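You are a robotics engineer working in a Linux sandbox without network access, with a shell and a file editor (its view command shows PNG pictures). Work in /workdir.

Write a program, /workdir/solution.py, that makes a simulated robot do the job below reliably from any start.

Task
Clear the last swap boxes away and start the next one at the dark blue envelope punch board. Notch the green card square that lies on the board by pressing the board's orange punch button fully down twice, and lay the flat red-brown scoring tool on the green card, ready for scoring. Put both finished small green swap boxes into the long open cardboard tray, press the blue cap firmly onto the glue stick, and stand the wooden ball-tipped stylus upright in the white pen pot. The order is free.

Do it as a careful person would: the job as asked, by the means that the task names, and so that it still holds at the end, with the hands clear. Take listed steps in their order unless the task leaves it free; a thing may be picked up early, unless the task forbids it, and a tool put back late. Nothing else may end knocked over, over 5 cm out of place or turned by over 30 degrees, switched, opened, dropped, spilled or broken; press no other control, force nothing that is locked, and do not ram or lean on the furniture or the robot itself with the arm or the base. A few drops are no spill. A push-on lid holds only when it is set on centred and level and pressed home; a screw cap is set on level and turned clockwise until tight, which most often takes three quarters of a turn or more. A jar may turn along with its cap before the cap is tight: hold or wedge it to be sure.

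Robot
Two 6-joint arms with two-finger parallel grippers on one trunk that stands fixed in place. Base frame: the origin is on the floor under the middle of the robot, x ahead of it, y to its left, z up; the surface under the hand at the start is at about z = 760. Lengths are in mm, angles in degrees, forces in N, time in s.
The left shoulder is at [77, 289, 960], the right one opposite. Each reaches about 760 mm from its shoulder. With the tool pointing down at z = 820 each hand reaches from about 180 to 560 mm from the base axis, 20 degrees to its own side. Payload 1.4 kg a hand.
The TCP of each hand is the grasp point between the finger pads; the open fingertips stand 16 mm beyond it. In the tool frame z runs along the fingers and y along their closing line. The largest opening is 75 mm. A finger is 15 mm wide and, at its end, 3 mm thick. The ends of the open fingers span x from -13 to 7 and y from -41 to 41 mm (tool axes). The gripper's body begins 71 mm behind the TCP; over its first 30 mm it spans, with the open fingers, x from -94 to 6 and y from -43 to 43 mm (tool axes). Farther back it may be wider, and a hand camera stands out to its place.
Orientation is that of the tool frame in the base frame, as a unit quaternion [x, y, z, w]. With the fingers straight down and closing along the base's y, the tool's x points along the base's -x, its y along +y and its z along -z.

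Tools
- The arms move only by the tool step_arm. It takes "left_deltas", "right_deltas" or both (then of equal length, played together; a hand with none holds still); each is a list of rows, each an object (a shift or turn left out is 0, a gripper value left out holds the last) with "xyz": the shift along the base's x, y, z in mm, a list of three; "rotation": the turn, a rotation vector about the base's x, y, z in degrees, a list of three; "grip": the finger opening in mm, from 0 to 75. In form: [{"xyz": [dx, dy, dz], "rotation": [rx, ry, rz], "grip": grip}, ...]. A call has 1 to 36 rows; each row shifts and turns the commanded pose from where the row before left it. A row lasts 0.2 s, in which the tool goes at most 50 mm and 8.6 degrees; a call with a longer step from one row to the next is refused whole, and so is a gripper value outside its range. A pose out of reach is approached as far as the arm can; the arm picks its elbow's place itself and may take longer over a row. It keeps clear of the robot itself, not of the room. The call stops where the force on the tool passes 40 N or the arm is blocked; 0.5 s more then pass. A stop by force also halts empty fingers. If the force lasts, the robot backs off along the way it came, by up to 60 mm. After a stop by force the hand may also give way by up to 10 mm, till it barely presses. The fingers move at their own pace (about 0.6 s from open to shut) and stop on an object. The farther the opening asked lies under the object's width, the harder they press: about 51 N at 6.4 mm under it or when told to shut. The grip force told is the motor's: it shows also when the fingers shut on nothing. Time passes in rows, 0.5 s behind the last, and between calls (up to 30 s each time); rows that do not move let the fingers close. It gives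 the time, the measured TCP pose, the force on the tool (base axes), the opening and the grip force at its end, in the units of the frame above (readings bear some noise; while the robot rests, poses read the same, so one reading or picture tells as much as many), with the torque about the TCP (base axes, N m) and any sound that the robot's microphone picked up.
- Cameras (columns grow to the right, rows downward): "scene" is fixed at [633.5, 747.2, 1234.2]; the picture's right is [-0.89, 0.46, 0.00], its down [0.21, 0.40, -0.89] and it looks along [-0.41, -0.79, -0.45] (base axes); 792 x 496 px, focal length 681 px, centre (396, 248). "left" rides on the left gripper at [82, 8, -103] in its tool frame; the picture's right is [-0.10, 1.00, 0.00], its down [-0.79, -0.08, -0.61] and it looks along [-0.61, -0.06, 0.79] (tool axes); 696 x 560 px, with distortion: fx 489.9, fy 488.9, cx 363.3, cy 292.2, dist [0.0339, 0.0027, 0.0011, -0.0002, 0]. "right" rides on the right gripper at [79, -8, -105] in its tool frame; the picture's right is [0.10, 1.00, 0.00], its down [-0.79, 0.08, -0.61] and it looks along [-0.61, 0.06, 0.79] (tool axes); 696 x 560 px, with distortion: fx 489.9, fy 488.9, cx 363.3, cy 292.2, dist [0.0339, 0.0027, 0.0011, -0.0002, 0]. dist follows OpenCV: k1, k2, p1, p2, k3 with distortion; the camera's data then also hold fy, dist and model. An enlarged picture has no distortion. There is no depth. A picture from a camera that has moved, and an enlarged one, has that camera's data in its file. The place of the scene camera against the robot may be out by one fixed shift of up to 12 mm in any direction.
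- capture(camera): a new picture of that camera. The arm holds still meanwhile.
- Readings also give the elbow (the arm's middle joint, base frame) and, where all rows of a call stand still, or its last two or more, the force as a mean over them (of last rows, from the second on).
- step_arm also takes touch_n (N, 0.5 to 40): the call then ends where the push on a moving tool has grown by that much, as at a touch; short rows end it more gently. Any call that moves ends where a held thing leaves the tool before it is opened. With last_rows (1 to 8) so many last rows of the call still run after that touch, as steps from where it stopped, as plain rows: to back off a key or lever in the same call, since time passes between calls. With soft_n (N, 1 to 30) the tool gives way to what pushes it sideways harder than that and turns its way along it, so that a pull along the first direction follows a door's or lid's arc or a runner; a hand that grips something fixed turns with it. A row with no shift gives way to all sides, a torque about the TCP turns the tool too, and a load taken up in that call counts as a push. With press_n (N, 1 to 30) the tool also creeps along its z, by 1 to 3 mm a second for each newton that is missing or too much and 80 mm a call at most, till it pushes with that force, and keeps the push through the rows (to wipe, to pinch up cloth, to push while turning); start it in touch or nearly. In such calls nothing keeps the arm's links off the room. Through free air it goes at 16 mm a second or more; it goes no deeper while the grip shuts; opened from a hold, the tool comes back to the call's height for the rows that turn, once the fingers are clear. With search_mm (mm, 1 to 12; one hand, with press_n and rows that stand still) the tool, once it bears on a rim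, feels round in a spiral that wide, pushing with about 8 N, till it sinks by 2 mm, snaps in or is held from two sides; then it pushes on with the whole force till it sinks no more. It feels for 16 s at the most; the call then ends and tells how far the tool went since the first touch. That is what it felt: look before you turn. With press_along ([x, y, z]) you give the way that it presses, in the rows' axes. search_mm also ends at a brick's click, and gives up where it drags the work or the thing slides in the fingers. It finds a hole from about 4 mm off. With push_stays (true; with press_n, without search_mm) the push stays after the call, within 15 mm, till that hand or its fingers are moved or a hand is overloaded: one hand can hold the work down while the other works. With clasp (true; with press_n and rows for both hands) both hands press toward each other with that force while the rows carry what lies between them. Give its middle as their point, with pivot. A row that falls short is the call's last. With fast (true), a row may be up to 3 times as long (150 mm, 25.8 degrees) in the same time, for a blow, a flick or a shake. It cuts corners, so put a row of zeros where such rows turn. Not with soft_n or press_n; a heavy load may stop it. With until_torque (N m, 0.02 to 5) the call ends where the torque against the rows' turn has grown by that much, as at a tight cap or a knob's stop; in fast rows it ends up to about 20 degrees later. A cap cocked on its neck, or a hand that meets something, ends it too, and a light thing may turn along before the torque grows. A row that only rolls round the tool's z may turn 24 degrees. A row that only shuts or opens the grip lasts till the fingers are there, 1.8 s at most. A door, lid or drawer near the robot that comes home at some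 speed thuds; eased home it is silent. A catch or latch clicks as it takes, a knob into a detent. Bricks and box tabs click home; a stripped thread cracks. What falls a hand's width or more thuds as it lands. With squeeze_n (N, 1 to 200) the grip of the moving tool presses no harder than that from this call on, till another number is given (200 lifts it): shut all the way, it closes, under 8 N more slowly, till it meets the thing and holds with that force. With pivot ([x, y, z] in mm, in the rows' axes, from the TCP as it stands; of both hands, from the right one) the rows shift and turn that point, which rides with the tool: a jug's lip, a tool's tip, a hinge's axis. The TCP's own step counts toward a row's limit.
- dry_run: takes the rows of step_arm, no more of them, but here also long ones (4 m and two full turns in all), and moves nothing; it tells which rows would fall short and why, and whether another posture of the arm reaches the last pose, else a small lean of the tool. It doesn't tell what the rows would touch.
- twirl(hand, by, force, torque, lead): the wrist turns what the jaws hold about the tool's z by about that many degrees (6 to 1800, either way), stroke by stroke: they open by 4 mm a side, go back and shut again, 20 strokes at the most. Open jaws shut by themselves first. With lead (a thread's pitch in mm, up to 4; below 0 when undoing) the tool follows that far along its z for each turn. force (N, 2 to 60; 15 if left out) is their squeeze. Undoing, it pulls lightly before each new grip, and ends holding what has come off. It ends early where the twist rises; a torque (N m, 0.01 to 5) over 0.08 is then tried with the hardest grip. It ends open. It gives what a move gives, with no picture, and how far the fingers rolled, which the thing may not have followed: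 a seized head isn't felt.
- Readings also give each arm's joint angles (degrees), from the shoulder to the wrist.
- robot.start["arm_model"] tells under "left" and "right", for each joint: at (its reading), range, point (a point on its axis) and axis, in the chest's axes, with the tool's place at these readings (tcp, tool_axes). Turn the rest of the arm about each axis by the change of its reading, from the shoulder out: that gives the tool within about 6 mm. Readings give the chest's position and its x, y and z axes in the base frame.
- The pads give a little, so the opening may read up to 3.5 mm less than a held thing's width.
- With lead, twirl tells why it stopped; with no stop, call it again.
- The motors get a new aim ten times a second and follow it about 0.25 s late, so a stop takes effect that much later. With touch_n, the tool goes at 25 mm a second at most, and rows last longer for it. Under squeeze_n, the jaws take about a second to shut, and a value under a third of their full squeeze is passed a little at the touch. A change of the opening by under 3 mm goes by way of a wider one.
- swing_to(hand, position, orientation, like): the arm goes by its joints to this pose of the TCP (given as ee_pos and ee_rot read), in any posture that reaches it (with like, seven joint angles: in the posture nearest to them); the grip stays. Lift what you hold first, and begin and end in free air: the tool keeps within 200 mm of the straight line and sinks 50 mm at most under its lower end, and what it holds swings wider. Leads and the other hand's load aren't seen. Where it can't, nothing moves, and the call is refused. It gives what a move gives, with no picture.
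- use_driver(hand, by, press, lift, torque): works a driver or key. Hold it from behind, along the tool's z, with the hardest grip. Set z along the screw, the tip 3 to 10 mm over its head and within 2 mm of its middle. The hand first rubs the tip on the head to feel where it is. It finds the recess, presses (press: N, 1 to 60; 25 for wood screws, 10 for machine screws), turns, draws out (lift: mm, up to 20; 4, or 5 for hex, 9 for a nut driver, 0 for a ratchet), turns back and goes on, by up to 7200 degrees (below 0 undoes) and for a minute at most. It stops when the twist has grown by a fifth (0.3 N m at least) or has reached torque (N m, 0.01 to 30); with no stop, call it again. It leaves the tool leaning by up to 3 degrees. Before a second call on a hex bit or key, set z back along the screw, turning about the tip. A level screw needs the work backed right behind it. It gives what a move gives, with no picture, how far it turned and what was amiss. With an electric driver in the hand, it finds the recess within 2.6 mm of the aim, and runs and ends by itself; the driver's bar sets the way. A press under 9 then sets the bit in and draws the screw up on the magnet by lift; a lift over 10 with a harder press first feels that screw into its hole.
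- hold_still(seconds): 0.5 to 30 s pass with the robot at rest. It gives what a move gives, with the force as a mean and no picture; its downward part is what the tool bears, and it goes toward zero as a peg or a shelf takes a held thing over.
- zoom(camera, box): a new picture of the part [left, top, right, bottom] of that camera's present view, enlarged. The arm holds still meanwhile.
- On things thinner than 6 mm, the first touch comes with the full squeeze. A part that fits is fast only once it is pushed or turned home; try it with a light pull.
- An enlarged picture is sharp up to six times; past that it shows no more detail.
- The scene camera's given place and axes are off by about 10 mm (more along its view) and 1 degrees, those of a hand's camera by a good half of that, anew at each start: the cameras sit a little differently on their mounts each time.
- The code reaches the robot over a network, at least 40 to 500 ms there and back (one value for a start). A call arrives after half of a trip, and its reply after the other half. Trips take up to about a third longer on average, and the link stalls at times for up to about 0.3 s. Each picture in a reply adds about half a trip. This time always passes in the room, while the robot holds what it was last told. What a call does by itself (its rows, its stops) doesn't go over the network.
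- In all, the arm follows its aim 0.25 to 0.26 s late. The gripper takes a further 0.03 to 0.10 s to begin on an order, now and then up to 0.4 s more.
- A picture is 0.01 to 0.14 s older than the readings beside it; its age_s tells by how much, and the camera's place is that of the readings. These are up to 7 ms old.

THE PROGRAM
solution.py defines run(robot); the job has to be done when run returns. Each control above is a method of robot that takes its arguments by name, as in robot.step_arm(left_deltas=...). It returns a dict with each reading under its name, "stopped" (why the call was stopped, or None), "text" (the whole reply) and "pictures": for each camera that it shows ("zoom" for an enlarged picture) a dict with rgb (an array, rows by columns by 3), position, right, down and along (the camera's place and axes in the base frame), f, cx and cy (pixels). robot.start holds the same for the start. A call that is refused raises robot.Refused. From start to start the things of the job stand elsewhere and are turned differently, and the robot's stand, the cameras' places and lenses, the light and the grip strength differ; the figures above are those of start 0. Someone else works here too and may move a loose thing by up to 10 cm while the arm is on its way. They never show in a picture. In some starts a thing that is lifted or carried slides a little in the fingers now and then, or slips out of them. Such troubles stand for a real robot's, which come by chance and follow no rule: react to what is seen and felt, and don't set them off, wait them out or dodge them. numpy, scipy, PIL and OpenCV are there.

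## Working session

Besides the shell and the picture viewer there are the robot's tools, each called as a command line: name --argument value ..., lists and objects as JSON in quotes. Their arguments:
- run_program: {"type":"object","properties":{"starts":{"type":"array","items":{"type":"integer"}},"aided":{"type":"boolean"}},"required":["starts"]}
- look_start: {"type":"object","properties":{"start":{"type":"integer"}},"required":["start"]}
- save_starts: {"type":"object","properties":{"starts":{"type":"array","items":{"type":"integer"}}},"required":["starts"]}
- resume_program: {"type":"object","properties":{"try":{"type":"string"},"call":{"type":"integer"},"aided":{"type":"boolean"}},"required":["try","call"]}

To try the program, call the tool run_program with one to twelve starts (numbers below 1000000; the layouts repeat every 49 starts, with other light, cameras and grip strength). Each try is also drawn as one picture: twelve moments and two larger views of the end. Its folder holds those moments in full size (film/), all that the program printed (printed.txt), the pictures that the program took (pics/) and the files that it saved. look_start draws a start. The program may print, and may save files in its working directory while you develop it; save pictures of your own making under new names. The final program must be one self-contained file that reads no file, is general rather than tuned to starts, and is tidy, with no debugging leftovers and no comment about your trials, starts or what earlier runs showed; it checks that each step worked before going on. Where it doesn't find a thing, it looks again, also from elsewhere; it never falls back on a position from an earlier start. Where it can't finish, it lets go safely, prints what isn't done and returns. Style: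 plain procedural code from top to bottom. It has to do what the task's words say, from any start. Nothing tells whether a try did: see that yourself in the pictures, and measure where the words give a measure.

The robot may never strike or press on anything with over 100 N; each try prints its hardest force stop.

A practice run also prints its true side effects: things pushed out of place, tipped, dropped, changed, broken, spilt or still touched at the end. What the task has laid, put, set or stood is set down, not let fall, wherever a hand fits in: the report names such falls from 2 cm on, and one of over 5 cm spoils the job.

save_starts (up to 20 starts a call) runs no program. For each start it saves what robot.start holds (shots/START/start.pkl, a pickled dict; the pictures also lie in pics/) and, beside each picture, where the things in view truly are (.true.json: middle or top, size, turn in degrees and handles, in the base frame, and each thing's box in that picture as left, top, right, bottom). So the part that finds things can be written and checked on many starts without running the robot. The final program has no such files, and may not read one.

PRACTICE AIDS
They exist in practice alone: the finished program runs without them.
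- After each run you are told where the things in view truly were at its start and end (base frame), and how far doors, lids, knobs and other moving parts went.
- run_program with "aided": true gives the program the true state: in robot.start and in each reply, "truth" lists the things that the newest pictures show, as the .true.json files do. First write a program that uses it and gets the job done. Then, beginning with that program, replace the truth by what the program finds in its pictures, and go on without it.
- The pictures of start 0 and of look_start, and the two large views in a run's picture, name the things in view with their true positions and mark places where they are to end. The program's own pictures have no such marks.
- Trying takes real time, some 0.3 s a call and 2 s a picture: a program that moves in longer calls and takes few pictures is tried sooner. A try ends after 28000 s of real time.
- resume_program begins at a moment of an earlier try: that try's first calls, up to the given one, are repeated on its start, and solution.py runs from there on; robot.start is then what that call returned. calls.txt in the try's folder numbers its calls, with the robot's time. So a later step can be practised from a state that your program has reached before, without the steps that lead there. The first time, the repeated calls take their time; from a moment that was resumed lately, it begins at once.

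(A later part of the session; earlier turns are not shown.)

run_program --starts '[6,27,28,31,33,38]' --aided true

```text
start 6: the program ran to its end; ended at 458 s after 252 calls; force stops 0; side effects: none; picture: runs/029_start6/film.png
truly, at the start (base frame, mm): orange punch button middle [449.0, 50.0, 787.0], slid to -0.0 (shut 0.0, open 8.0); swap box middle [599.0, 215.0, 773.0], turned -90.0 degrees; cardboard tray top [309.0, 314.0, 764.0], turned -95.0 degrees; swap box middle [599.0, 125.0, 773.0], turned -90.0 degrees; glue stick middle [599.0, 15.0, 804.0], turned -90.0 degrees; scoring tool middle [336.0, -235.0, 763.0], turned 160.0 degrees; card square middle [385.0, 50.0, 768.0]; ball stylus middle [475.0, -377.0, 764.0], turned -94.0 degrees; pen pot top [490.0, -145.0, 764.0], turned -90.0 degrees; cardboard tray middle [309.0, 314.0, 774.0], turned -95.0 degrees; pen pot middle [490.0, -145.0, 809.0], turned -90.0 degrees; envelope punch board middle [391.0, 49.0, 771.0], turned -90.0 degrees; card square middle [604.0, 386.0, 763.0]; circle punch lever middle [597.0, -276.0, 802.0], turned to -0.0 degrees (shut 0.0, open 7.0); glue stick cap middle [600.0, -70.0, 778.0], turned -90.0 degrees; kitchen scale middle [650.0, 690.0, 769.0], turned -86.0 degrees
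truly, at the end (base frame, mm): orange punch button middle [450.0, 50.0, 787.0], slid to -0.0 (shut 0.0, open 8.0); swap box middle [304.0, 269.0, 773.0], turned -135.0 degrees; swap box middle [314.0, 356.0, 773.0], turned -55.0 degrees; glue stick middle [600.0, 15.0, 804.0], turned -89.0 degrees; scoring tool middle [379.0, 51.0, 771.0], turned -59.0 degrees; card square middle [385.0, 50.0, 768.0]; cardboard tray middle [309.0, 314.0, 774.0], turned -95.0 degrees
truly, parts that move: orange punch button slides from 0 (shut) to 8 (open) mm: -0 at the start, -0 to 8 on the way, -0 at the end; circle punch lever turns from 0 (shut) to 7 (open) degrees: -0 at the start, -0 to -0 on the way, -0 at the end; heart punch lever turns from 0 (shut) to 7 (open) degrees: -0 at the start, -0 to -0 on the way, -0 at the end; flower embosser lever turns from 0 (shut) to 7 (open) degrees: -0 at the start, -0 to -0 on the way, -0 at the end; kitchen scale tare button slides from 0 (shut) to 2 (open) mm: -0 at the start, -0 to -0 on the way, -0 at the end

start 27: the program ran to its end; ended at 599 s after 383 calls; force stops 2, the hardest at 40 N; side effects: none; picture: runs/029_start27/film.png
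truly, at the start (base frame, mm): orange punch button middle [449.0, 0.0, 787.0], slid to -0.0 (shut 0.0, open 8.0); swap box middle [599.0, 165.0, 773.0], turned -90.0 degrees; cardboard tray top [337.0, 250.0, 764.0], turned -154.0 degrees; swap box middle [599.0, 75.0, 773.0], turned -90.0 degrees; glue stick middle [599.0, -35.0, 804.0], turned -90.0 degrees; scoring tool middle [376.0, -238.0, 763.0], turned -55.0 degrees; card square middle [385.0, 0.0, 768.0]; ball stylus middle [418.0, -322.0, 764.0], turned 171.0 degrees; pen pot top [483.0, -243.0, 764.0], turned 179.0 degrees; pen pot middle [483.0, -243.0, 809.0], turned 179.0 degrees; envelope punch board middle [391.0, -1.0, 771.0], turned -90.0 degrees; cardboard tray middle [337.0, 250.0, 774.0], turned -154.0 degrees; circle punch lever middle [597.0, -326.0, 802.0], turned to -0.0 degrees (shut 0.0, open 7.0); glue stick cap middle [600.0, -120.0, 778.0], turned -90.0 degrees; circle punch middle [604.0, -325.0, 775.0], turned -86.0 degrees; heart punch lever middle [604.0, -434.0, 803.0], turned to -0.0 degrees (shut 0.0, open 7.0)
truly, at the end (base frame, mm): orange punch button middle [450.0, 0.0, 787.0], slid to -0.0 (shut 0.0, open 8.0); swap box middle [297.0, 226.0, 773.0], turned 166.0 degrees; cardboard tray top [338.0, 250.0, 764.0], turned -154.0 degrees; swap box middle [378.0, 267.0, 773.0], turned -104.0 degrees; glue stick middle [606.0, -33.0, 804.0], turned -90.0 degrees; scoring tool middle [372.0, -10.0, 771.0], turned -121.0 degrees; card square middle [384.0, -1.0, 768.0]; ball stylus middle [503.0, -244.0, 816.0], turned 7.0 degrees; pen pot top [483.0, -243.0, 764.0], turned 179.0 degrees; cardboard tray middle [338.0, 250.0, 774.0], turned -154.0 degrees; pen pot middle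 [483.0, -243.0, 809.0], turned 179.0 degrees
truly, parts that move: orange punch button slides from 0 (shut) to 8 (open) mm: -0 at the start, -0 to 8 on the way, -0 at the end; circle punch lever turns from 0 (shut) to 7 (open) degrees: -0 at the start, -0 to -0 on the way, -0 at the end; heart punch lever turns from 0 (shut) to 7 (open) degrees: -0 at the start, -0 to -0 on the way, -0 at the end; flower embosser lever turns from 0 (shut) to 7 (open) degrees: -0 at the start, -0 to -0 on the way, -0 at the end; kitchen scale tare button slides from 0 (shut) to 2 (open) mm: -0 at the start, -0 to -0 on the way, -0 at the end
cap: the cap does not go over the stick's neck
stylus: the fingers missed the stylus
stylus: the fingers missed the stylus
stylus: the fingers missed the stylus

start 28: the program ran to its end; ended at 390 s after 232 calls; force stops 1, the hardest at 40 N; side effects: none; picture: runs/029_start28/film.png
truly, at the start (base frame, mm): orange punch button middle [399.0, 50.0, 787.0], slid to -0.0 (shut 0.0, open 8.0); swap box middle [549.0, 215.0, 773.0], turned -90.0 degrees; swap box middle [549.0, 125.0, 773.0], turned -90.0 degrees; glue stick middle [549.0, 15.0, 804.0], turned -90.0 degrees; scoring tool middle [261.0, -217.0, 763.0], turned 98.0 degrees; card square middle [335.0, 50.0, 768.0]; ball stylus middle [381.0, -272.0, 764.0], turned -43.0 degrees; pen pot top [339.0, -178.0, 764.0], turned -180.0 degrees; pen pot middle [339.0, -178.0, 809.0], turned -180.0 degrees; envelope punch board middle [341.0, 49.0, 771.0], turned -90.0 degrees; glue stick cap middle [550.0, -70.0, 778.0], turned -90.0 degrees; circle punch lever middle [547.0, -276.0, 802.0], turned to -0.0 degrees (shut 0.0, open 7.0); cardboard tray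 middle [304.0, 402.0, 774.0], turned -20.0 degrees; circle punch middle [553.0, -275.0, 775.0], turned -86.0 degrees; heart punch lever middle [554.0, -385.0, 803.0], turned to -0.0 degrees (shut 0.0, open 7.0); card square middle [554.0, 386.0, 763.0]
truly, at the end (base frame, mm): orange punch button middle [399.0, 50.0, 787.0], slid to -0.0 (shut 0.0, open 8.0); swap box middle [259.0, 417.0, 773.0], turned -150.0 degrees; cardboard tray top [305.0, 402.0, 764.0], turned -20.0 degrees; swap box middle [343.0, 386.0, 773.0], turned -70.0 degrees; glue stick middle [549.0, 11.0, 804.0], turned -90.0 degrees; scoring tool middle [331.0, 49.0, 771.0], turned -59.0 degrees; card square middle [335.0, 50.0, 768.0]; ball stylus middle [351.0, -158.0, 817.0], turned 46.0 degrees; pen pot top [339.0, -178.0, 764.0], turned -180.0 degrees; cardboard tray middle [305.0, 402.0, 774.0], turned -20.0 degrees; kitchen scale tare button middle [518.0, 629.0, 779.0], slid to -0.0 (shut 0.0, open 2.0); flower embosser lever middle [563.0, -501.0, 808.0], turned to -0.0 degrees (shut 0.0, open 7.0); pen pot middle [339.0, -178.0, 809.0], turned -180.0 degrees; chipboard tag middle [525.0, -630.0, 761.0], turned -87.0 degrees; heart punch lever middle [554.0, -385.0, 803.0], turned to -0.0 degrees (shut 0.0, open 7.0); flower embosser middle [563.0, -501.0, 775.0], turned -88.0 degrees
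truly, parts that move: orange punch button slides from 0 (shut) to 8 (open) mm: -0 at the start, -0 to 8 on the way, -0 at the end; circle punch lever turns from 0 (shut) to 7 (open) degrees: -0 at the start, -0 to -0 on the way, -0 at the end; heart punch lever turns from 0 (shut) to 7 (open) degrees: -0 at the start, -0 to -0 on the way, -0 at the end; kitchen scale tare button slides from 0 (shut) to 2 (open) mm: -0 at the start, -0 to -0 on the way, -0 at the end; flower embosser lever turns from 0 (shut) to 7 (open) degrees: -0 at the start, -0 to -0 on the way, -0 at the end; green ink pad lid turns from 0 (shut) to 180 (open) degrees: -0 at the start, -0 to -0 on the way, -0 at the end

start 31: the program ran to its end; ended at 308 s after 150 calls; force stops 3, the hardest at 40 N; side effects: none; picture: runs/029_start31/film.png
truly, at the start (base frame, mm): orange punch button middle [349.0, 50.0, 787.0], slid to -0.0 (shut 0.0, open 8.0); swap box middle [499.0, 215.0, 773.0], turned -90.0 degrees; cardboard tray top [301.0, 312.0, 764.0], turned -36.0 degrees; swap box middle [499.0, 125.0, 773.0], turned -90.0 degrees; glue stick middle [499.0, 15.0, 804.0], turned -90.0 degrees; scoring tool middle [221.0, -225.0, 763.0], turned 45.0 degrees; card square middle [285.0, 50.0, 768.0]; ball stylus middle [333.0, -321.0, 764.0], turned -155.0 degrees; pen pot top [390.0, -145.0, 764.0], turned -90.0 degrees; pen pot middle [390.0, -145.0, 809.0], turned -90.0 degrees; envelope punch board middle [291.0, 49.0, 771.0], turned -90.0 degrees; cardboard tray middle [301.0, 312.0, 774.0], turned -36.0 degrees; glue stick cap middle [500.0, -70.0, 778.0], turned -90.0 degrees; circle punch lever middle [497.0, -276.0, 802.0], turned to -0.0 degrees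 (shut 0.0, open 7.0); circle punch middle [503.0, -275.0, 775.0], turned -86.0 degrees; card square middle [504.0, 386.0, 763.0]
truly, at the end (base frame, mm): orange punch button middle [349.0, 50.0, 787.0], slid to -0.0 (shut 0.0, open 8.0); swap box middle [260.0, 339.0, 773.0], turned -86.0 degrees; cardboard tray top [301.0, 312.0, 764.0], turned -36.0 degrees; swap box middle [330.0, 287.0, 773.0], turned -6.0 degrees; glue stick middle [498.0, 13.0, 804.0], turned -89.0 degrees; scoring tool middle [221.0, -225.0, 763.0], turned 45.0 degrees; card square middle [285.0, 50.0, 768.0]; ball stylus middle [333.0, -321.0, 764.0], turned -155.0 degrees; pen pot top [390.0, -145.0, 764.0], turned -90.0 degrees; glue stick cap middle [498.0, 13.0, 838.0], turned -38.0 degrees; grid paper pad middle [599.0, 35.0, 762.0], turned -86.0 degrees; pen pot middle [390.0, -145.0, 809.0], turned -90.0 degrees; envelope punch board middle [291.0, 49.0, 771.0], turned -90.0 degrees; web address sign middle [710.0, 50.0, 764.0]; cardboard tray middle [301.0, 312.0, 774.0], turned -36.0 degrees; circle punch lever middle [497.0, -276.0, 802.0], turned to -0.0 degrees (shut 0.0, open 7.0)
truly, parts that move: orange punch button slides from 0 (shut) to 8 (open) mm: -0 at the start, -0 to 8 on the way, -0 at the end; circle punch lever turns from 0 (shut) to 7 (open) degrees: -0 at the start, -0 to -0 on the way, -0 at the end; kitchen scale tare button slides from 0 (shut) to 2 (open) mm: -0 at the start, -0 to -0 on the way, -0 at the end; flower embosser lever turns from 0 (shut) to 7 (open) degrees: -0 at the start, -0 to -0 on the way, -0 at the end; heart punch lever turns from 0 (shut) to 7 (open) degrees: -0 at the start, -0 to -0 on the way, -0 at the end
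cap: stopped in row 1 (right hand): the force on the tool passed its limit at 40 N (the readings are from after the stop); the commanded pose is now the measured one

start 33: the program ran to its end; ended at 389 s after 242 calls; force stops 2, the hardest at 40 N; side effects: none; picture: runs/029_start33/film.png
truly, at the start (base frame, mm): orange punch button middle [399.0, 50.0, 787.0], slid to -0.0 (shut 0.0, open 8.0); swap box middle [549.0, 215.0, 773.0], turned -90.0 degrees; cardboard tray top [300.0, 334.0, 764.0], turned -108.0 degrees; swap box middle [549.0, 125.0, 773.0], turned -90.0 degrees; glue stick middle [549.0, 15.0, 804.0], turned -90.0 degrees; scoring tool middle [250.0, -218.0, 763.0], turned -151.0 degrees; card square middle [335.0, 50.0, 768.0]; ball stylus middle [435.0, -223.0, 764.0], turned -7.0 degrees; pen pot top [407.0, -152.0, 764.0], turned 8.0 degrees; pen pot middle [407.0, -152.0, 809.0], turned 8.0 degrees; envelope punch board middle [341.0, 49.0, 771.0], turned -90.0 degrees; cardboard tray middle [300.0, 334.0, 774.0], turned -108.0 degrees; glue stick cap middle [550.0, -70.0, 778.0], turned -90.0 degrees; circle punch lever middle [547.0, -276.0, 802.0], turned to -0.0 degrees (shut 0.0, open 7.0); circle punch middle [553.0, -275.0, 775.0], turned -86.0 degrees; heart punch lever middle [554.0, -385.0, 803.0], turned to -0.0 degrees (shut 0.0, open 7.0)
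truly, at the end (base frame, mm): orange punch button middle [399.0, 50.0, 787.0], slid to -0.0 (shut 0.0, open 8.0); swap box middle [282.0, 291.0, 773.0], turned -59.0 degrees; cardboard tray top [300.0, 334.0, 764.0], turned -108.0 degrees; swap box middle [311.0, 373.0, 773.0], turned -58.0 degrees; glue stick middle [550.0, 14.0, 804.0], turned -89.0 degrees; scoring tool middle [331.0, 51.0, 771.0], turned -90.0 degrees; card square middle [335.0, 50.0, 768.0]; ball stylus middle [435.0, -223.0, 764.0], turned -10.0 degrees; pen pot top [407.0, -152.0, 764.0], turned 8.0 degrees; cardboard tray middle [300.0, 334.0, 774.0], turned -108.0 degrees; kitchen scale tare button middle [518.0, 629.0, 779.0], slid to -0.0 (shut 0.0, open 2.0); flower embosser lever middle [563.0, -501.0, 808.0], turned to -0.0 degrees (shut 0.0, open 7.0); chipboard tag middle [525.0, -630.0, 761.0], turned -87.0 degrees; heart punch lever middle [554.0, -385.0, 803.0], turned to -0.0 degrees (shut 0.0, open 7.0); card square middle [554.0, 386.0, 763.0]; flower embosser middle [563.0, -501.0, 775.0], turned -88.0 degrees
truly, parts that move: orange punch button slides from 0 (shut) to 8 (open) mm: -0 at the start, -0 to 8 on the way, -0 at the end; circle punch lever turns from 0 (shut) to 7 (open) degrees: -0 at the start, -0 to -0 on the way, -0 at the end; heart punch lever turns from 0 (shut) to 7 (open) degrees: -0 at the start, -0 to -0 on the way, -0 at the end; kitchen scale tare button slides from 0 (shut) to 2 (open) mm: -0 at the start, -0 to -0 on the way, -0 at the end; flower embosser lever turns from 0 (shut) to 7 (open) degrees: -0 at the start, -0 to -0 on the way, -0 at the end

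start 38: the program ran to its end; ended at 412 s after 249 calls; force stops 0; side effects: none; picture: runs/029_start38/film.png
truly, at the start (base frame, mm): orange punch button middle [349.0, 50.0, 787.0], slid to -0.0 (shut 0.0, open 8.0); swap box middle [499.0, 215.0, 773.0], turned -90.0 degrees; cardboard tray top [299.0, 387.0, 764.0], turned 113.0 degrees; swap box middle [499.0, 125.0, 773.0], turned -90.0 degrees; glue stick middle [499.0, 15.0, 804.0], turned -90.0 degrees; scoring tool middle [237.0, -142.0, 763.0], turned -16.0 degrees; card square middle [285.0, 50.0, 768.0]; ball stylus middle [278.0, -261.0, 764.0], turned -145.0 degrees; pen pot top [380.0, -155.0, 764.0], turned -26.0 degrees; envelope punch board middle [291.0, 49.0, 771.0], turned -90.0 degrees; pen pot middle [380.0, -155.0, 809.0], turned -26.0 degrees; glue stick cap middle [500.0, -70.0, 778.0], turned -90.0 degrees; cardboard tray middle [299.0, 387.0, 774.0], turned 113.0 degrees; circle punch lever middle [497.0, -276.0, 802.0], turned to -0.0 degrees (shut 0.0, open 7.0); grid paper pad middle [599.0, 35.0, 762.0], turned -86.0 degrees; circle punch middle [503.0, -275.0, 775.0], turned -86.0 degrees
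truly, at the end (base frame, mm): orange punch button middle [349.0, 50.0, 787.0], slid to -0.0 (shut 0.0, open 8.0); swap box middle [278.0, 429.0, 773.0], turned -18.0 degrees; cardboard tray top [299.0, 387.0, 764.0], turned 113.0 degrees; swap box middle [312.0, 345.0, 773.0], turned -178.0 degrees; glue stick middle [499.0, 14.0, 804.0], turned -90.0 degrees; scoring tool middle [279.0, 53.0, 771.0], turned -61.0 degrees; card square middle [285.0, 50.0, 768.0]; ball stylus middle [385.0, -154.0, 805.0], turned -90.0 degrees; pen pot top [386.0, -153.0, 764.0], turned -26.0 degrees; cardboard tray middle [299.0, 387.0, 774.0], turned 113.0 degrees; kitchen scale tare button middle [468.0, 629.0, 779.0], slid to -0.0 (shut 0.0, open 2.0); flower embosser lever middle [513.0, -501.0, 808.0], turned to -0.0 degrees (shut 0.0, open 7.0); chipboard tag middle [475.0, -630.0, 761.0], turned -87.0 degrees; heart punch lever middle [504.0, -385.0, 803.0], turned to -0.0 degrees (shut 0.0, open 7.0); flower embosser middle [513.0, -501.0, 775.0], turned -88.0 degrees; card square middle [504.0, 386.0, 763.0]
truly, parts that move: orange punch button slides from 0 (shut) to 8 (open) mm: -0 at the start, -0 to 8 on the way, -0 at the end; circle punch lever turns from 0 (shut) to 7 (open) degrees: -0 at the start, -0 to -0 on the way, -0 at the end; heart punch lever turns from 0 (shut) to 7 (open) degrees: -0 at the start, -0 to -0 on the way, -0 at the end; kitchen scale tare button slides from 0 (shut) to 2 (open) mm: -0 at the start, -0 to -0 on the way, -0 at the end; flower embosser lever turns from 0 (shut) to 7 (open) degrees: -0 at the start, -0 to -0 on the way, -0 at the end
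```

```bash
cd /workdir; ls -l --time-style=full-iso runs/029*/log.pkl | cut -c25-; for d in runs/029*; do echo $d; grep -E "TROUBLE|not seen|moved|peck|snap|Error|^\{|press 4[59]|side" $d/out.txt | grep -v "not seen stylus None" | cut -c1-170; done
```

```text
 137482991 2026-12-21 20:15:15.554864433 +0000 runs/029_start27/log.pkl
  71216504 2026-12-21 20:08:07.318849674 +0000 runs/029_start28/log.pkl
  50973936 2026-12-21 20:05:48.438844888 +0000 runs/029_start31/log.pkl
  73593338 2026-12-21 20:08:40.914850832 +0000 runs/029_start33/log.pkl
  71272059 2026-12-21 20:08:19.406850091 +0000 runs/029_start38/log.pkl
  73593538 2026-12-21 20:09:54.202853358 +0000 runs/029_start6/log.pkl
runs/029_start27
   moved second box [300.2 226.6 772.6] [299.5 224.9 764. ] 166.43440826174046 166.0
246 l side 0.8466258638388544 320.0 [ 0.5 -0.7 -0.5] [507.   83.  961.5] F [-5.4  2.7 -2.1] o 74.8 
250 r peck [ 3.8 -0.9 20.3] [600.  -39.7 870.3] F [0.8 1.  2.8] o 24.2 
265 r peck [ 7.   3.6 16.3] [603.5 -34.9 866.4] F [3.1 2.  3.6] o 24.2 
280 r peck [ 2.1  0.4 14.8] [598.9 -37.7 864.8] F [-6.1 -3.3  1.8] o 24.2 
289 r peck [ 0.3 -2.  14.8] [596.9 -39.3 864.8] F [-5.9 -3.3  1.7] o 24.2 
304 r peck [ 3.9  2.2 15.7] [600.8 -35.8 865.7] F [ 0.9 -0.1  2.2] o 24.2 
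306 r TROUBLE cap the cap does not go over the stick's neck [591.7 -41.4 872.1] F [-0.6 -0.3 -2.8] o 24.2 
343 l side 0.8451604391121784 320.0 [ 0.5 -0.7 -0.5] [509.3  85.8 962.3] F [-3.9  2.3 -0.6] o 74.8 
351 r peck [ 3.4 -0.1 17.1] [599.5 -38.6 867.8] F [-1.3  0.   3.1] o 24.2 
356 r peck [ 1.3  1.7 16.3] [595.9 -38.7 867. ] F [-1.5 -2.   0.9] o 24.2 
362 r peck [ 2.8 -0.4 17.3] [595.9 -43.6 868. ] F [4.  2.7 1.6] o 24.2 
378 r peck [ 4.4  0.6 17.6] [600.9 -37.9 868.2] F [-2.  -1.3  2.4] o 24.2 
394 r peck [-1.3 -0.1 10.9] [596.2 -39.5 861.6] F [-0.6  0.3  1.9] o 24.2 
401 r press 8 [-0.3  0.  -3. ] [597.1 -39.3 847.7] F [-1.2 -0.2 12.2] o 24.2  heard: snap
430 r TROUBLE stylus the fingers missed the stylus [ 395.1 -318.5  778.9] F [-2.3 -0.3  7.9] o 0.9 
   not seen stylus [ 420.5 -323.1  760. ] 15
   moved stylus [ 420.5 -323.1  760. ] [ 448.5 -323.1  760. ] 171.0 175.0
456 r TROUBLE stylus the fingers missed the stylus [ 415.2 -319.3  779.3] F [-7.2 -0.2 12.4] o 14.5 stopped in row 1 (right hand): the force on the tool passed its limit 
474 r TROUBLE stylus the fingers missed the stylus [ 416.7 -321.1  778.8] F [-2.4  0.2  6.7] o 0.0 
   not seen stylus [ 448.5 -323.1  760. ] 15
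   moved stylus [ 448.5 -323.1  760. ] [ 505.5 -351.1  760. ] 175.0 -127.0
   moved tool [377.   -8.6 770.6] [374.5 -11.1 768. ] -119.45250270211336 -121.0
{'button': True, 'first box': True, 'second box': True, 'cap': True, 'stylus': True, 'tool': True}
runs/029_start28
   moved first box [345.3 388.4 765.8] [344.3 386.1 764. ] -69.90263275930931 -70.0
232 l side 0.8587442188017298 290.0 [ 0.3 -0.8 -0.5] [503.7 136.5 933.7] F [-5.4  0.5 -1.3] o 75.2 
239 r peck [-0.7 -1.  12.5] [546.8   9.8 862.4] F [4.2 2.1 0.3] o 24.3 
250 r press 12 [-0.1 -0.6 -2.8] [547.3  10.2 847. ] F [-4.5 -2.1 10. ] o 24.3  heard: snap
   moved cap [553.4  10.8 824.2] [550.3  11.1 824. ] 0.7811130548426933 0.0
{'button': True, 'first box': True, 'second box': True, 'cap': True, 'stylus': True, 'tool': True}
runs/029_start31
   moved first box [330.7 289.9 764.8] [327.9 288.  764. ] -5.489170680865531 -6.0000000000000036
277 l side 0.8746180692536041 320.0 [ 0.5 -0.7 -0.5] [404.3 145.1 952.6] F [ 2.8 -0.6  1. ] o 75.0 
290 r peck [ 0.3 -0.6  8.4] [497.4  14.  858.7] F [5.  3.  0.4] o 24.3 
299 r press 8 [ 1.   0.8 -2.2] [498.1  15.4 848.2] F [-5.  -3.9  6.4] o 24.3  heard: snap
306 r TROUBLE cap stopped in row 1 (right hand): the force on the tool passed its limit at 40 N (the readings are from after the stop); the commanded pose is now the meas
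runs/029_start33
224 l side 0.8546730980173669 290.0 [ 0.3 -0.8 -0.5] [506.2 135.4 936.6] F [-5.3  1.4 -1.4] o 74.8 
231 r peck [ 4.7  2.1 16.7] [550.8  11.8 865.5] F [3.1 2.6 1.5] o 24.4 
239 r peck [-0.3 -1.8  9.1] [546.1   7.7 857.9] F [5.7 2.8 0.4] o 24.4 
247 r press 12 [ 1.4  0.5 -3.3] [547.7  10.1 845.4] F [-5.9 -2.8 11. ] o 24.4  heard: snap
{'button': True, 'first box': True, 'second box': True, 'cap': True, 'stylus': False, 'tool': True}
runs/029_start38
   moved first box [312.4 344.  764.3] [307.8 343.4 764. ] -176.89838341050398 -178.0
   moved second box [277.4 427.2 764.9] [273.8 427.4 764. ] -17.11394941094601 -18.000000000000004
253 l side 0.8731521450262304 290.0 [ 0.5 -0.7 -0.5] [419.3 116.  949.6] F [-0.2  0.1  1.8] o 74.9 
260 r peck [-0.8  0.6 11. ] [491.5  10.2 860.6] F [-3.2 -2.3  0.4] o 24.8 
271 r press 12 [-0.8 -0.4 -3.4] [491.5   9.2 846.1] F [-0.6 -0.1 11.4] o 24.8  heard: snap
   moved pot [ 375.8 -156.6  760. ] [ 381.8 -154.6  760. ] 0.0 0.0
{'button': True, 'first box': True, 'second box': True, 'cap': True, 'stylus': True, 'tool': True}
runs/029_start6
   moved first box [314.5 359.1 765.2] [314.9 355.8 764. ] -55.18127953822166 -55.0
277 l side 0.8615071479756797 290.0 [ 0.3 -0.8 -0.5] [558.6 134.6 954.8] F [-3.6  0.5  0.1] o 75.0 
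285 r peck [ 0.5  0.7 15.1] [593.4  10.3 862.3] F [4.3 3.6 1.5] o 24.4 
297 r peck [ 0.   0.2 12.5] [593.3   9.9 859.7] F [0.8 2.  0.8] o 24.4 
308 r press 12 [-1.6 -0.9 -4.5] [591.6   8.9 842.7] F [ 1.8  1.  11.6] o 24.4  heard: snap
   moved cap [599.1  11.9 823.5] [600.9  14.8 824. ] 50.399611550238625 0.0
   moved tool [380.6  48.3 770.6] [379.9  50.8 768. ] -59.48934203570265 -59.0
{'button': True, 'first box': True, 'second box': True, 'cap': True, 'stylus': True, 'tool': True}
```

```bash
cd /workdir && sed -n '/heard: snap/,$p' runs/029_start31/out.txt | cut -c1-200 | head -40; echo; sed -n '/== cap/,/== sty/p' runs/029_start33/out.txt | cut -c1-200;  echo; sed -n '/== cap/,/== sty/p' runs/029_start38/out.txt | cut -c1-200; echo; sed -n '/== second/,/== sty/p' runs/029_start27/out.txt | cut -c1-160
```

```text
299 r press 8 [ 1.   0.8 -2.2] [498.1  15.4 848.2] F [-5.  -3.9  6.4] o 24.3  heard: snap
300 r eased [2.7 2.  1. ] [499.8  16.7 851.3] F [2.1 2.  2.1] o 24.3 
306 r TROUBLE cap stopped in row 1 (right hand): the force on the tool passed its limit at 40 N (the readings are from after the stop); the commanded pose is now the measured one [483.1   3.8 840.2] F
Traceback (most recent call last):
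  File "/workdir/dev/steps.py", line 396, in work
    CHORES[name][0](job, name)
    ~~~~~~~~~~~~~~~^^^^^^^^^^^
  File "/workdir/dev/steps.py", line 309, in fit_cap
    job.things[name] = release(job, plan)
                       ~~~~~~~^^^^^^^^^^^
  File "/workdir/dev/steps.py", line 208, in release
    line(job, arm, perch(place, axes, HOVER), axes, rest=1)
    ~~~~^^^^^^^^^^^^^^^^^^^^^^^^^^^^^^^^^^^^^^^^^^^^^^^^^^^
  File "/workdir/dev/core.py", line 387, in line
    follow(job, arm, path, **options)
    ~~~~~~^^^^^^^^^^^^^^^^^^^^^^^^^^^
  File "/workdir/dev/core.py", line 310, in follow
    drive(job, arm, path + lags[1:], **options)
    ~~~~~^^^^^^^^^^^^^^^^^^^^^^^^^^^^^^^^^^^^^^
  File "/workdir/dev/core.py", line 301, in drive
    raise Trouble(stopped or "the arm fell short of its aim")
core.Trouble: stopped in row 1 (right hand): the force on the tool passed its limit at 40 N (the readings are from after the stop); the commanded pose is now the measured one

During handling of the above exception, another exception occurred:

Traceback (most recent call last):
  File "solution.py", line 8, in run
    work(job,name); print('==',name,is_done(job,name),file=job.out); keep(job,kind_of(name))
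    ~~~~^^^^^^^^^^
  File "/workdir/dev/steps.py", line 400, in work
    recover(job)
    ~~~~~~~^^^^^
  File "/workdir/dev/steps.py", line 388, in recover
    line(job, arm, place + 50 * UP, grip=min(75, job.now[arm.hand + "_opening"] + 10))
    ~~~~^^^^^^^^^^^^^^^^^^^^^^^^^^^^^^^^^^^^^^^^^^^^^^^^^^^^^^^^^^^^^^^^^^^^^^^^^^^^^^
  File "/workdir/dev/core.py", line 387, in line
    follow(job, arm, path, **options)
    ~~~~~~^^^^^^^^^^^^^^^^^^^^^^^^^^^
  File "/workdir/dev/core.py", line 310, in follow
    drive(job, arm, path + lags[1:], **options)

== cap True
STATE cap calls 156
278 r at stylus 5.975240618799262 [ 388.5 -219.4  779.8] F [-10.2  -3.3  18.4] o 23.3 
281 r shut stylus [-48.8  -1.7  18.8   0.   42.   14.    0.   23.   -0. ] [ 390.6 -220.7  778.8] F [-13.1  -3.4  20.9] o 9.0 stopped in row 1 (right hand): the force on the tool passed its limit 
302 r down 1.2168548821033482 [ 406.8 -143.8  869. ] F [ 0.3 -1.8  2. ] o 9.0 
== stylus True

== cap True
STATE cap calls 169
301 r at stylus 7.166852800075276 [ 312.8 -247.4  781.3] F [ 2.2  0.  12.1] o 36.4 
306 r shut stylus [-35.8   2.5  19.1 180.   12.   14.   -7.   37.   -0. ] [ 316.9 -246.6  777.3] F [-0.3  0.4  9.7] o 4.0 
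   moved pot [ 375.8 -156.6  760. ] [ 381.8 -154.6  760. ] 0.0 0.0
322 r down -0.5113287592486131 [ 388.  -143.6  878.9] F [0.3 1.5 2. ] o 4.0 
== stylus True

== second box True
STATE box calls 126
232 r at cap -0.398866061652825 [ 595.8 -123.4  789.8] F [-5.2 -2.1  0.7] o 41.4 
234 r shut cap [-5.9 -1.  26.2 10.  39.   0.   0.  41.5  0. ] [ 597.6 -121.8  790.2] F [-3.1 -1.4  1. ] o 24.2 
246 l side 0.8466258638388544 320.0 [ 0.5 -0.7 -0.5] [507.   83.  961.5] F [-5.4  2.7 -2.1] o 74.8 
247 r cap in hand [11.4 -0.2 24.3] [12.1  0.  23.7] cap [599.9 -41.4 846.1] stick [601.9 -37.1 764. ] [594.2 -43.1 872.2] F [0.4 0.4 0.7] o 24.2 
247 r aim [-2.  -4.4 22.2] [594.2 -43.1 872.2] F [0.4 0.4 0.7] o 24.2 
250 r peck [ 3.8 -0.9 20.3] [600.  -39.7 870.3] F [0.8 1.  2.8] o 24.2 
252 r cap in hand [11.7 -0.3 24.1] [12.1  0.  23.7] cap [599.3 -41.2 846.4] stick [602.1 -36.8 764. ] [593.9 -42.8 872.6] F [-0.3  0.2 -1.2] o 24.2 
256 r cap in hand [11.6 -0.6 24.1] [12.1  0.  23.7] cap [599.  -42.  845.7] stick [602.4 -37.1 764. ] [593.5 -43.2 871.8] F [6.5 4.1 0.4] o 24.2 
260 r cap in hand [11.6 -0.4 24.1] [12.1  0.  23.7] cap [600.8 -39.9 850.9] stick [602.4 -36.9 764. ] [595.  -41.5 877. ] F [ 0.4 -0.1  0.2] o 24.2 
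263 r aim [ 1.   0.5 23.9] [597.5 -38.  873.9] F [5.  2.2 1.5] o 24.2 
265 r peck [ 7.   3.6 16.3] [603.5 -34.9 866.4] F [3.1 2.  3.6] o 24.2 
269 r cap in hand [11.4 -0.2 24.2] [12.1  0.  23.7] cap [596.2 -40.1 845. ] stick [602.6 -36.3 764. ] [590.8 -41.8 871.2] F [-4.4 -2.  -1.1] o 24.2 
272 r cap in hand [11.6 -0.2 24.1] [12.1  0.  23.7] cap [598.  -39.7 846.7] stick [602.6 -36.3 764. ] [592.6 -41.4 872.9] F [-4.5 -3.2 -0.6] o 24.2 
276 r cap in hand [11.4 -0.4 24.3] [12.1  0.  23.7] cap [600.6 -38.9 848.7] stick [602.8 -36.4 764. ] [594.5 -40.5 874.8] F [0.4 0.5 1.1] o 24.2 
278 r aim [-0.6 -1.5 24.2] [596.2 -39.6 874.2] F [-5.  -2.3 -0.2] o 24.2 
280 r peck [ 2.1  0.4 14.8] [598.9 -37.7 864.8] F [-6.1 -3.3  1.8] o 24.2 
284 r cap in hand [11.5 -0.1 24.2] [12.1  0.  23.7] cap [597.6 -38.6 849.1] stick [602.6 -35.8 764. ] [592.2 -40.4 875.3] F [-6.3 -2.5 -0.5] o 24.2 
287 r cap in hand [11.5 -0.6 24.2] [12.1  0.  23.7] cap [601.3 -37.7 847.7] stick [602.7 -35.8 764. ] [595.2 -39.2 873.7] F [4.3 1.6 0.6] o 24.2 
287 r aim [-1.4 -1.9 23.7] [595.2 -39.2 873.7] F [4.3 1.6 0.6] o 24.2 
289 r peck [ 0.3 -2.  14.8] [596.9 -39.3 864.8] F [-5.9 -3.3  1.7] o 24.2 
293 r cap in hand [11.3 -0.1 24.3] [12.1  0.  23.7] cap [598.4 -38.9 846.1] stick [603.1 -36.2 764. ] [592.6 -40.7 872.3] F [-3.9 -2.7 -1.1] o 24.2 
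296 r cap in hand [11.4 -0.3 24.2] [12.1  0.  23.7] cap [598.5 -40.3 847.3] stick [602.8 -36.4 764. ] [592.7 -41.8 873.4] F [-5.1 -1.7 -1.3] o 24.2 
300 r cap in hand [11.5 -0.1 24.2] [12.1  0.  23.7] cap [600.8 -37.9 850.4] stick [602.7 -36.  764. ] [595.  -39.9 876.5] F [-0.7 -0.5 -0.2] o 24.2 
302 r aim [-1.  -1.2 21.3] [595.9 -39.2 871.4] F [1.9 0.6 1.3] o 24.2 
304 r peck [ 3.9  2.2 15.7] [600.8 -35.8 865.7] F [ 0.9 -0.1  2.2] o 24.2 
306 r TROUBLE cap the cap does not go over the stick's neck [591.7 -41.4 872.1] F [-0.6 -0.3 -2.8] o 24.2 
316 r down -0.19778051933133156 [ 596.4 -125.1  790. ] F [5.4 1.  1.7] o 24.2 
329 r at cap 0.7086931346881329 [ 595.6 -126.1  790.9] F [-6.7 -2.3 -0.2] o 41.1 
331 r shut cap [-5.9 -1.  26.2 10.  39.   0.   0.  41.5  0. ] [ 595.1 -124.9  790.8] F [-3.3 -1.6  1.2] o 24.2 
343 l side 0.8451604391121784 320.0 [ 0.5 -0.7 -0.5] [509.3  85.8 962.3] F [-3.9  2.3 -0.6] o 74.8 
345 r cap in hand [10.9 -0.6 25.5] [11.1  0.  25.3] cap [600.1 -40.5 846.2] stick [605.5 -34.9 764. ] [593.2 -42.3 873. ] F [-3.5 -2.2  1.2] o 24.2 
348 r cap in hand [10.7 -0.2 25.6] [11.1  0.  25.3] cap [601.7 -38.6 845.6] stick [603.  -36.4 764. ] [594.8 -40.7 872.4] F [-6.4 -3.6 -0.7] o 24.2 
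348 r aim [-1.3 -2.2 21.7] [594.8 -40.7 872.4] F [-6.4 -3.6 -0.7] o 24.2 
351 r peck [ 3.4 -0.1 17.1] [599.5 -38.6 867.8] F [-1.3  0.   3.1] o 24.2 
354 r cap in hand [11.  -0.3 25.4] [11.1  0.  25.3] cap [599.2 -39.2 843.7] stick [601.3 -38.5 764. ] [592.5 -41.2 870.5] F [ 5.4  2.6 -0.4] o 24.2 
354 r aim [-2.1 -0.7 19.8] [592.5 -41.2 870.5] F [ 5.4  2.6 -0.4] o 24.2 
356 r peck [ 1.3  1.7 16.3] [595.9 -38.7 867. ] F [-1.5 -2.   0.9] o 24.2 
360 r cap in hand [11.  -0.3 25.4] [11.1  0.  25.3] cap [598.1 -43.2 845.7] stick [599.8 -41.1 764. ] [591.5 -45.3 872.5] F [ 4.2  2.6 -0.2] o 24.2 
360 r aim [-1.6 -2.1 21.8] [591.5 -45.3 872.5] F [ 4.2  2.6 -0.2] o 24.2 
362 r peck [ 2.8 -0.4 17.3] [595.9 -43.6 868. ] F [4.  2.7 1.6] o 24.2 
365 r cap in hand [11.  -0.3 25.4] [11.1  0.  25.3] cap [597.4 -43.3 846.6] stick [603.3 -36.5 764. ] [590.5 -45.4 873.3] F [3.2 1.4 1. ] o 24.2 
369 r cap in hand [10.8 -0.2 25.6] [11.1  0.  25.3] cap [599.1 -40.4 846.9] stick [603.4 -36.3 764. ] [592.2 -42.5 873.7] F [-1.5 -1.9  0.2] o 24.2 
372 r cap in hand [10.7 -0.5 25.6] [11.1  0.  25.3] cap [599.6 -39.9 846.3] stick [605.9 -34.9 764. ] [592.4 -41.8 873.1] F [-2.3 -1.6  0.6] o 24.2 
376 r cap in hand [10.7 -0.4 25.7] [11.1  0.  25.3] cap [604.  -37.4 846.5] stick [603.8 -36.4 764. ] [596.7 -39.5 873.2] F [-0.5 -0.4 -0.6] o 24.2 
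376 r aim [ 0.2 -1.  22.5] [596.7 -39.5 873.2] F [-0.5 -0.4 -0.6] o 24.2 
378 r peck [ 4.4  0.6 17.6] [600.9 -37.9 868.2] F [-2.  -1.3  2.4] o 24.2 
381 r cap in hand [10.6 -0.4 25.7] [11.1  0.  25.3] cap [599.1 -39.8 847.6] stick [604.3 -36.6 764. ] [591.9 -41.9 874.4] F [-6.8 -3.  -0.1] o 24.2 
384 r cap in hand [10.7 -0.2 25.6] [11.1  0.  25.3] cap [600.8 -38.5 845.8] stick [606.3 -34.4 764. ] [593.6 -40.8 872.5] F [-10.2  -4.7  -1.1] o 24.2 
388 r cap in hand [10.4 -0.2 25.9] [11.1  0.  25.3] cap [602.7 -37.8 846. ] stick [607.1 -35.  764. ] [595.2 -40.2 872.7] F [-6.  -3.4  0.2] o 24.2 
391 r cap in hand [10.4 -0.6 25.9] [11.1  0.  25.3] cap [602.5 -37.7 845.6] stick [605.1 -37.3 764. ] [594.8 -39.7 872.3] F [-6.9 -2.8 -0.2] o 24.2 
391 r aim [-2.6 -0.4 21.7] [594.8 -39.7 872.3] F [-6.9 -2.8 -0.2] o 24.2 
394 r peck [-1.3 -0.1 10.9] [596.2 -39.5 861.6] F [-0.6  0.3  1.9] o 24.2 
399 r press 4 [2.  1.  0.2] [599.5 -38.3 850.8] F [3.1 2.2 7.5] o 24.2 
401 r press 8 [-0.3  0.  -3. ] [597.1 -39.3 847.7] F [-1.2 -0.2 12.2] o 24.2  heard: snap
402 r eased [ 3.   0.9 -0.5] [600.4 -38.5 850.1] F [-1.8 -0.7  5.4] o 24.2 
== cap True
STATE cap calls 281
428 r at stylus 6.193328157812061 [ 387.6 -318.5  778.5] F [-5.1 -1.  12.6] o 23.0 
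430 r shut stylus [ 35.1  -0.   17.4 180.   36.    0.    0.   23.   -3. ] [ 395.1 -318.5  778.9] F [-2.3 -0.3  7.9] o 0.9 
430 r TROUBLE stylus the fingers missed the stylus [ 395.1 -318.5  778.9] F [-2.3 -0.3  7.9] o 0.9 
   not seen stylus [ 420.5 -323.1  760. ] 15
   moved stylus [ 420.5 -323.1  760. ] [ 448.5 -323.1  760. ] 171.0 175.0
455 r at stylus 6.335544016912422 [ 414.3 -320.3  778.7] F [-4.9 -0.9 12.6] o 22.9 
456 r shut stylus [ 35.1  -0.   17.4 180.   36.    0.    0.   23.   -3. ] [ 415.2 -319.3  779.3] F [-7.2 -0.2 12.4] o 14.5 stopped in row 1 (right hand): the fo
456 r TROUBLE stylus the fingers missed the stylus [ 415.2 -319.3  779.3] F [-7.2 -0.2 12.4] o 14.5 stopped in row 1 (right hand): the force on the tool passed 
472 r at stylus 6.2214520205589 [ 415.  -320.3  778.6] F [-3.5  0.5  9.5] o 22.6 
474 r shut stylus [ 35.1  -0.   17.4 180.   36.    0.    0.   23.   -3. ] [ 416.7 -321.1  778.8] F [-2.4  0.2  6.7] o 0.0 
474 r TROUBLE stylus the fingers missed the stylus [ 416.7 -321.1  778.8] F [-2.4  0.2  6.7] o 0.0 
   not seen stylus [ 448.5 -323.1  760. ] 15
   moved stylus [ 448.5 -323.1  760. ] [ 505.5 -351.1  760. ] 175.0 -127.0
504 r at stylus 7.587359916970399 [ 487.3 -374.5  780.3] F [-3.9  3.2  5.4] o 22.9 
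506 r shut stylus [ 29.6   0.   17.7   0.  -24.    0.    0.   23.   -3. ] [ 487.1 -374.2  780.3] F [-4.   1.8  5.2] o 7.1 
521 r down 1.113476400048171 [ 483.4 -249.2  860.3] F [ 1.1 -0.2  1.4] o 7.1 
== stylus True
```

```bash
cd /workdir; wc -l dev/*.py solution.py; cat solution.py
```

```text
    68 dev/aided.py
    75 dev/ba.py
    51 dev/ba2.py
    13 dev/ba_an.py
    28 dev/colours.py
   626 dev/core.py
   600 dev/core_c3.py
   520 dev/core_old.py
    27 dev/fitmodel.py
    47 dev/lib.py
    22 dev/load.py
    17 dev/montage.py
    51 dev/pnp.py
    11 dev/show.py
    67 dev/sight.py
   400 dev/steps.py
   274 dev/steps_c3.py
    19 dev/t_abs.py
    11 dev/t_abs2.py
    13 dev/t_c2.py
     9 dev/t_cal.py
     9 dev/t_cap.py
    26 dev/t_card.py
    19 dev/t_cov.py
    14 dev/t_dry.py
    14 dev/t_dry2.py
    23 dev/t_fr.py
    31 dev/t_fr2.py
    21 dev/t_hand.py
    10 dev/t_kp.py
    42 dev/t_lev.py
    21 dev/t_plan.py
    16 dev/t_tip.py
    25 dev/t_truth.py
    12 dev/t_truth2.py
    19 dev/truth.py
    14 solution.py
  3265 total
import sys; sys.path.insert(0,'/workdir/dev')
from aided import *
def run(robot):
    job=begin(robot)
    try:
        survey(job); keep(job,'survey')
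        for name in CHORES:
            work(job,name); print('==',name,is_done(job,name),file=job.out); keep(job,kind_of(name))
        survey(job); print({n:bool(is_done(job,n)) for n in CHORES},file=job.out)
        park(job,job.busy)
    except Exception:
        traceback.print_exc(file=job.out)
    finally:
        pickle.dump((job.arms,job.shift),open('arms.pkl','wb')); job.robot.save()
```

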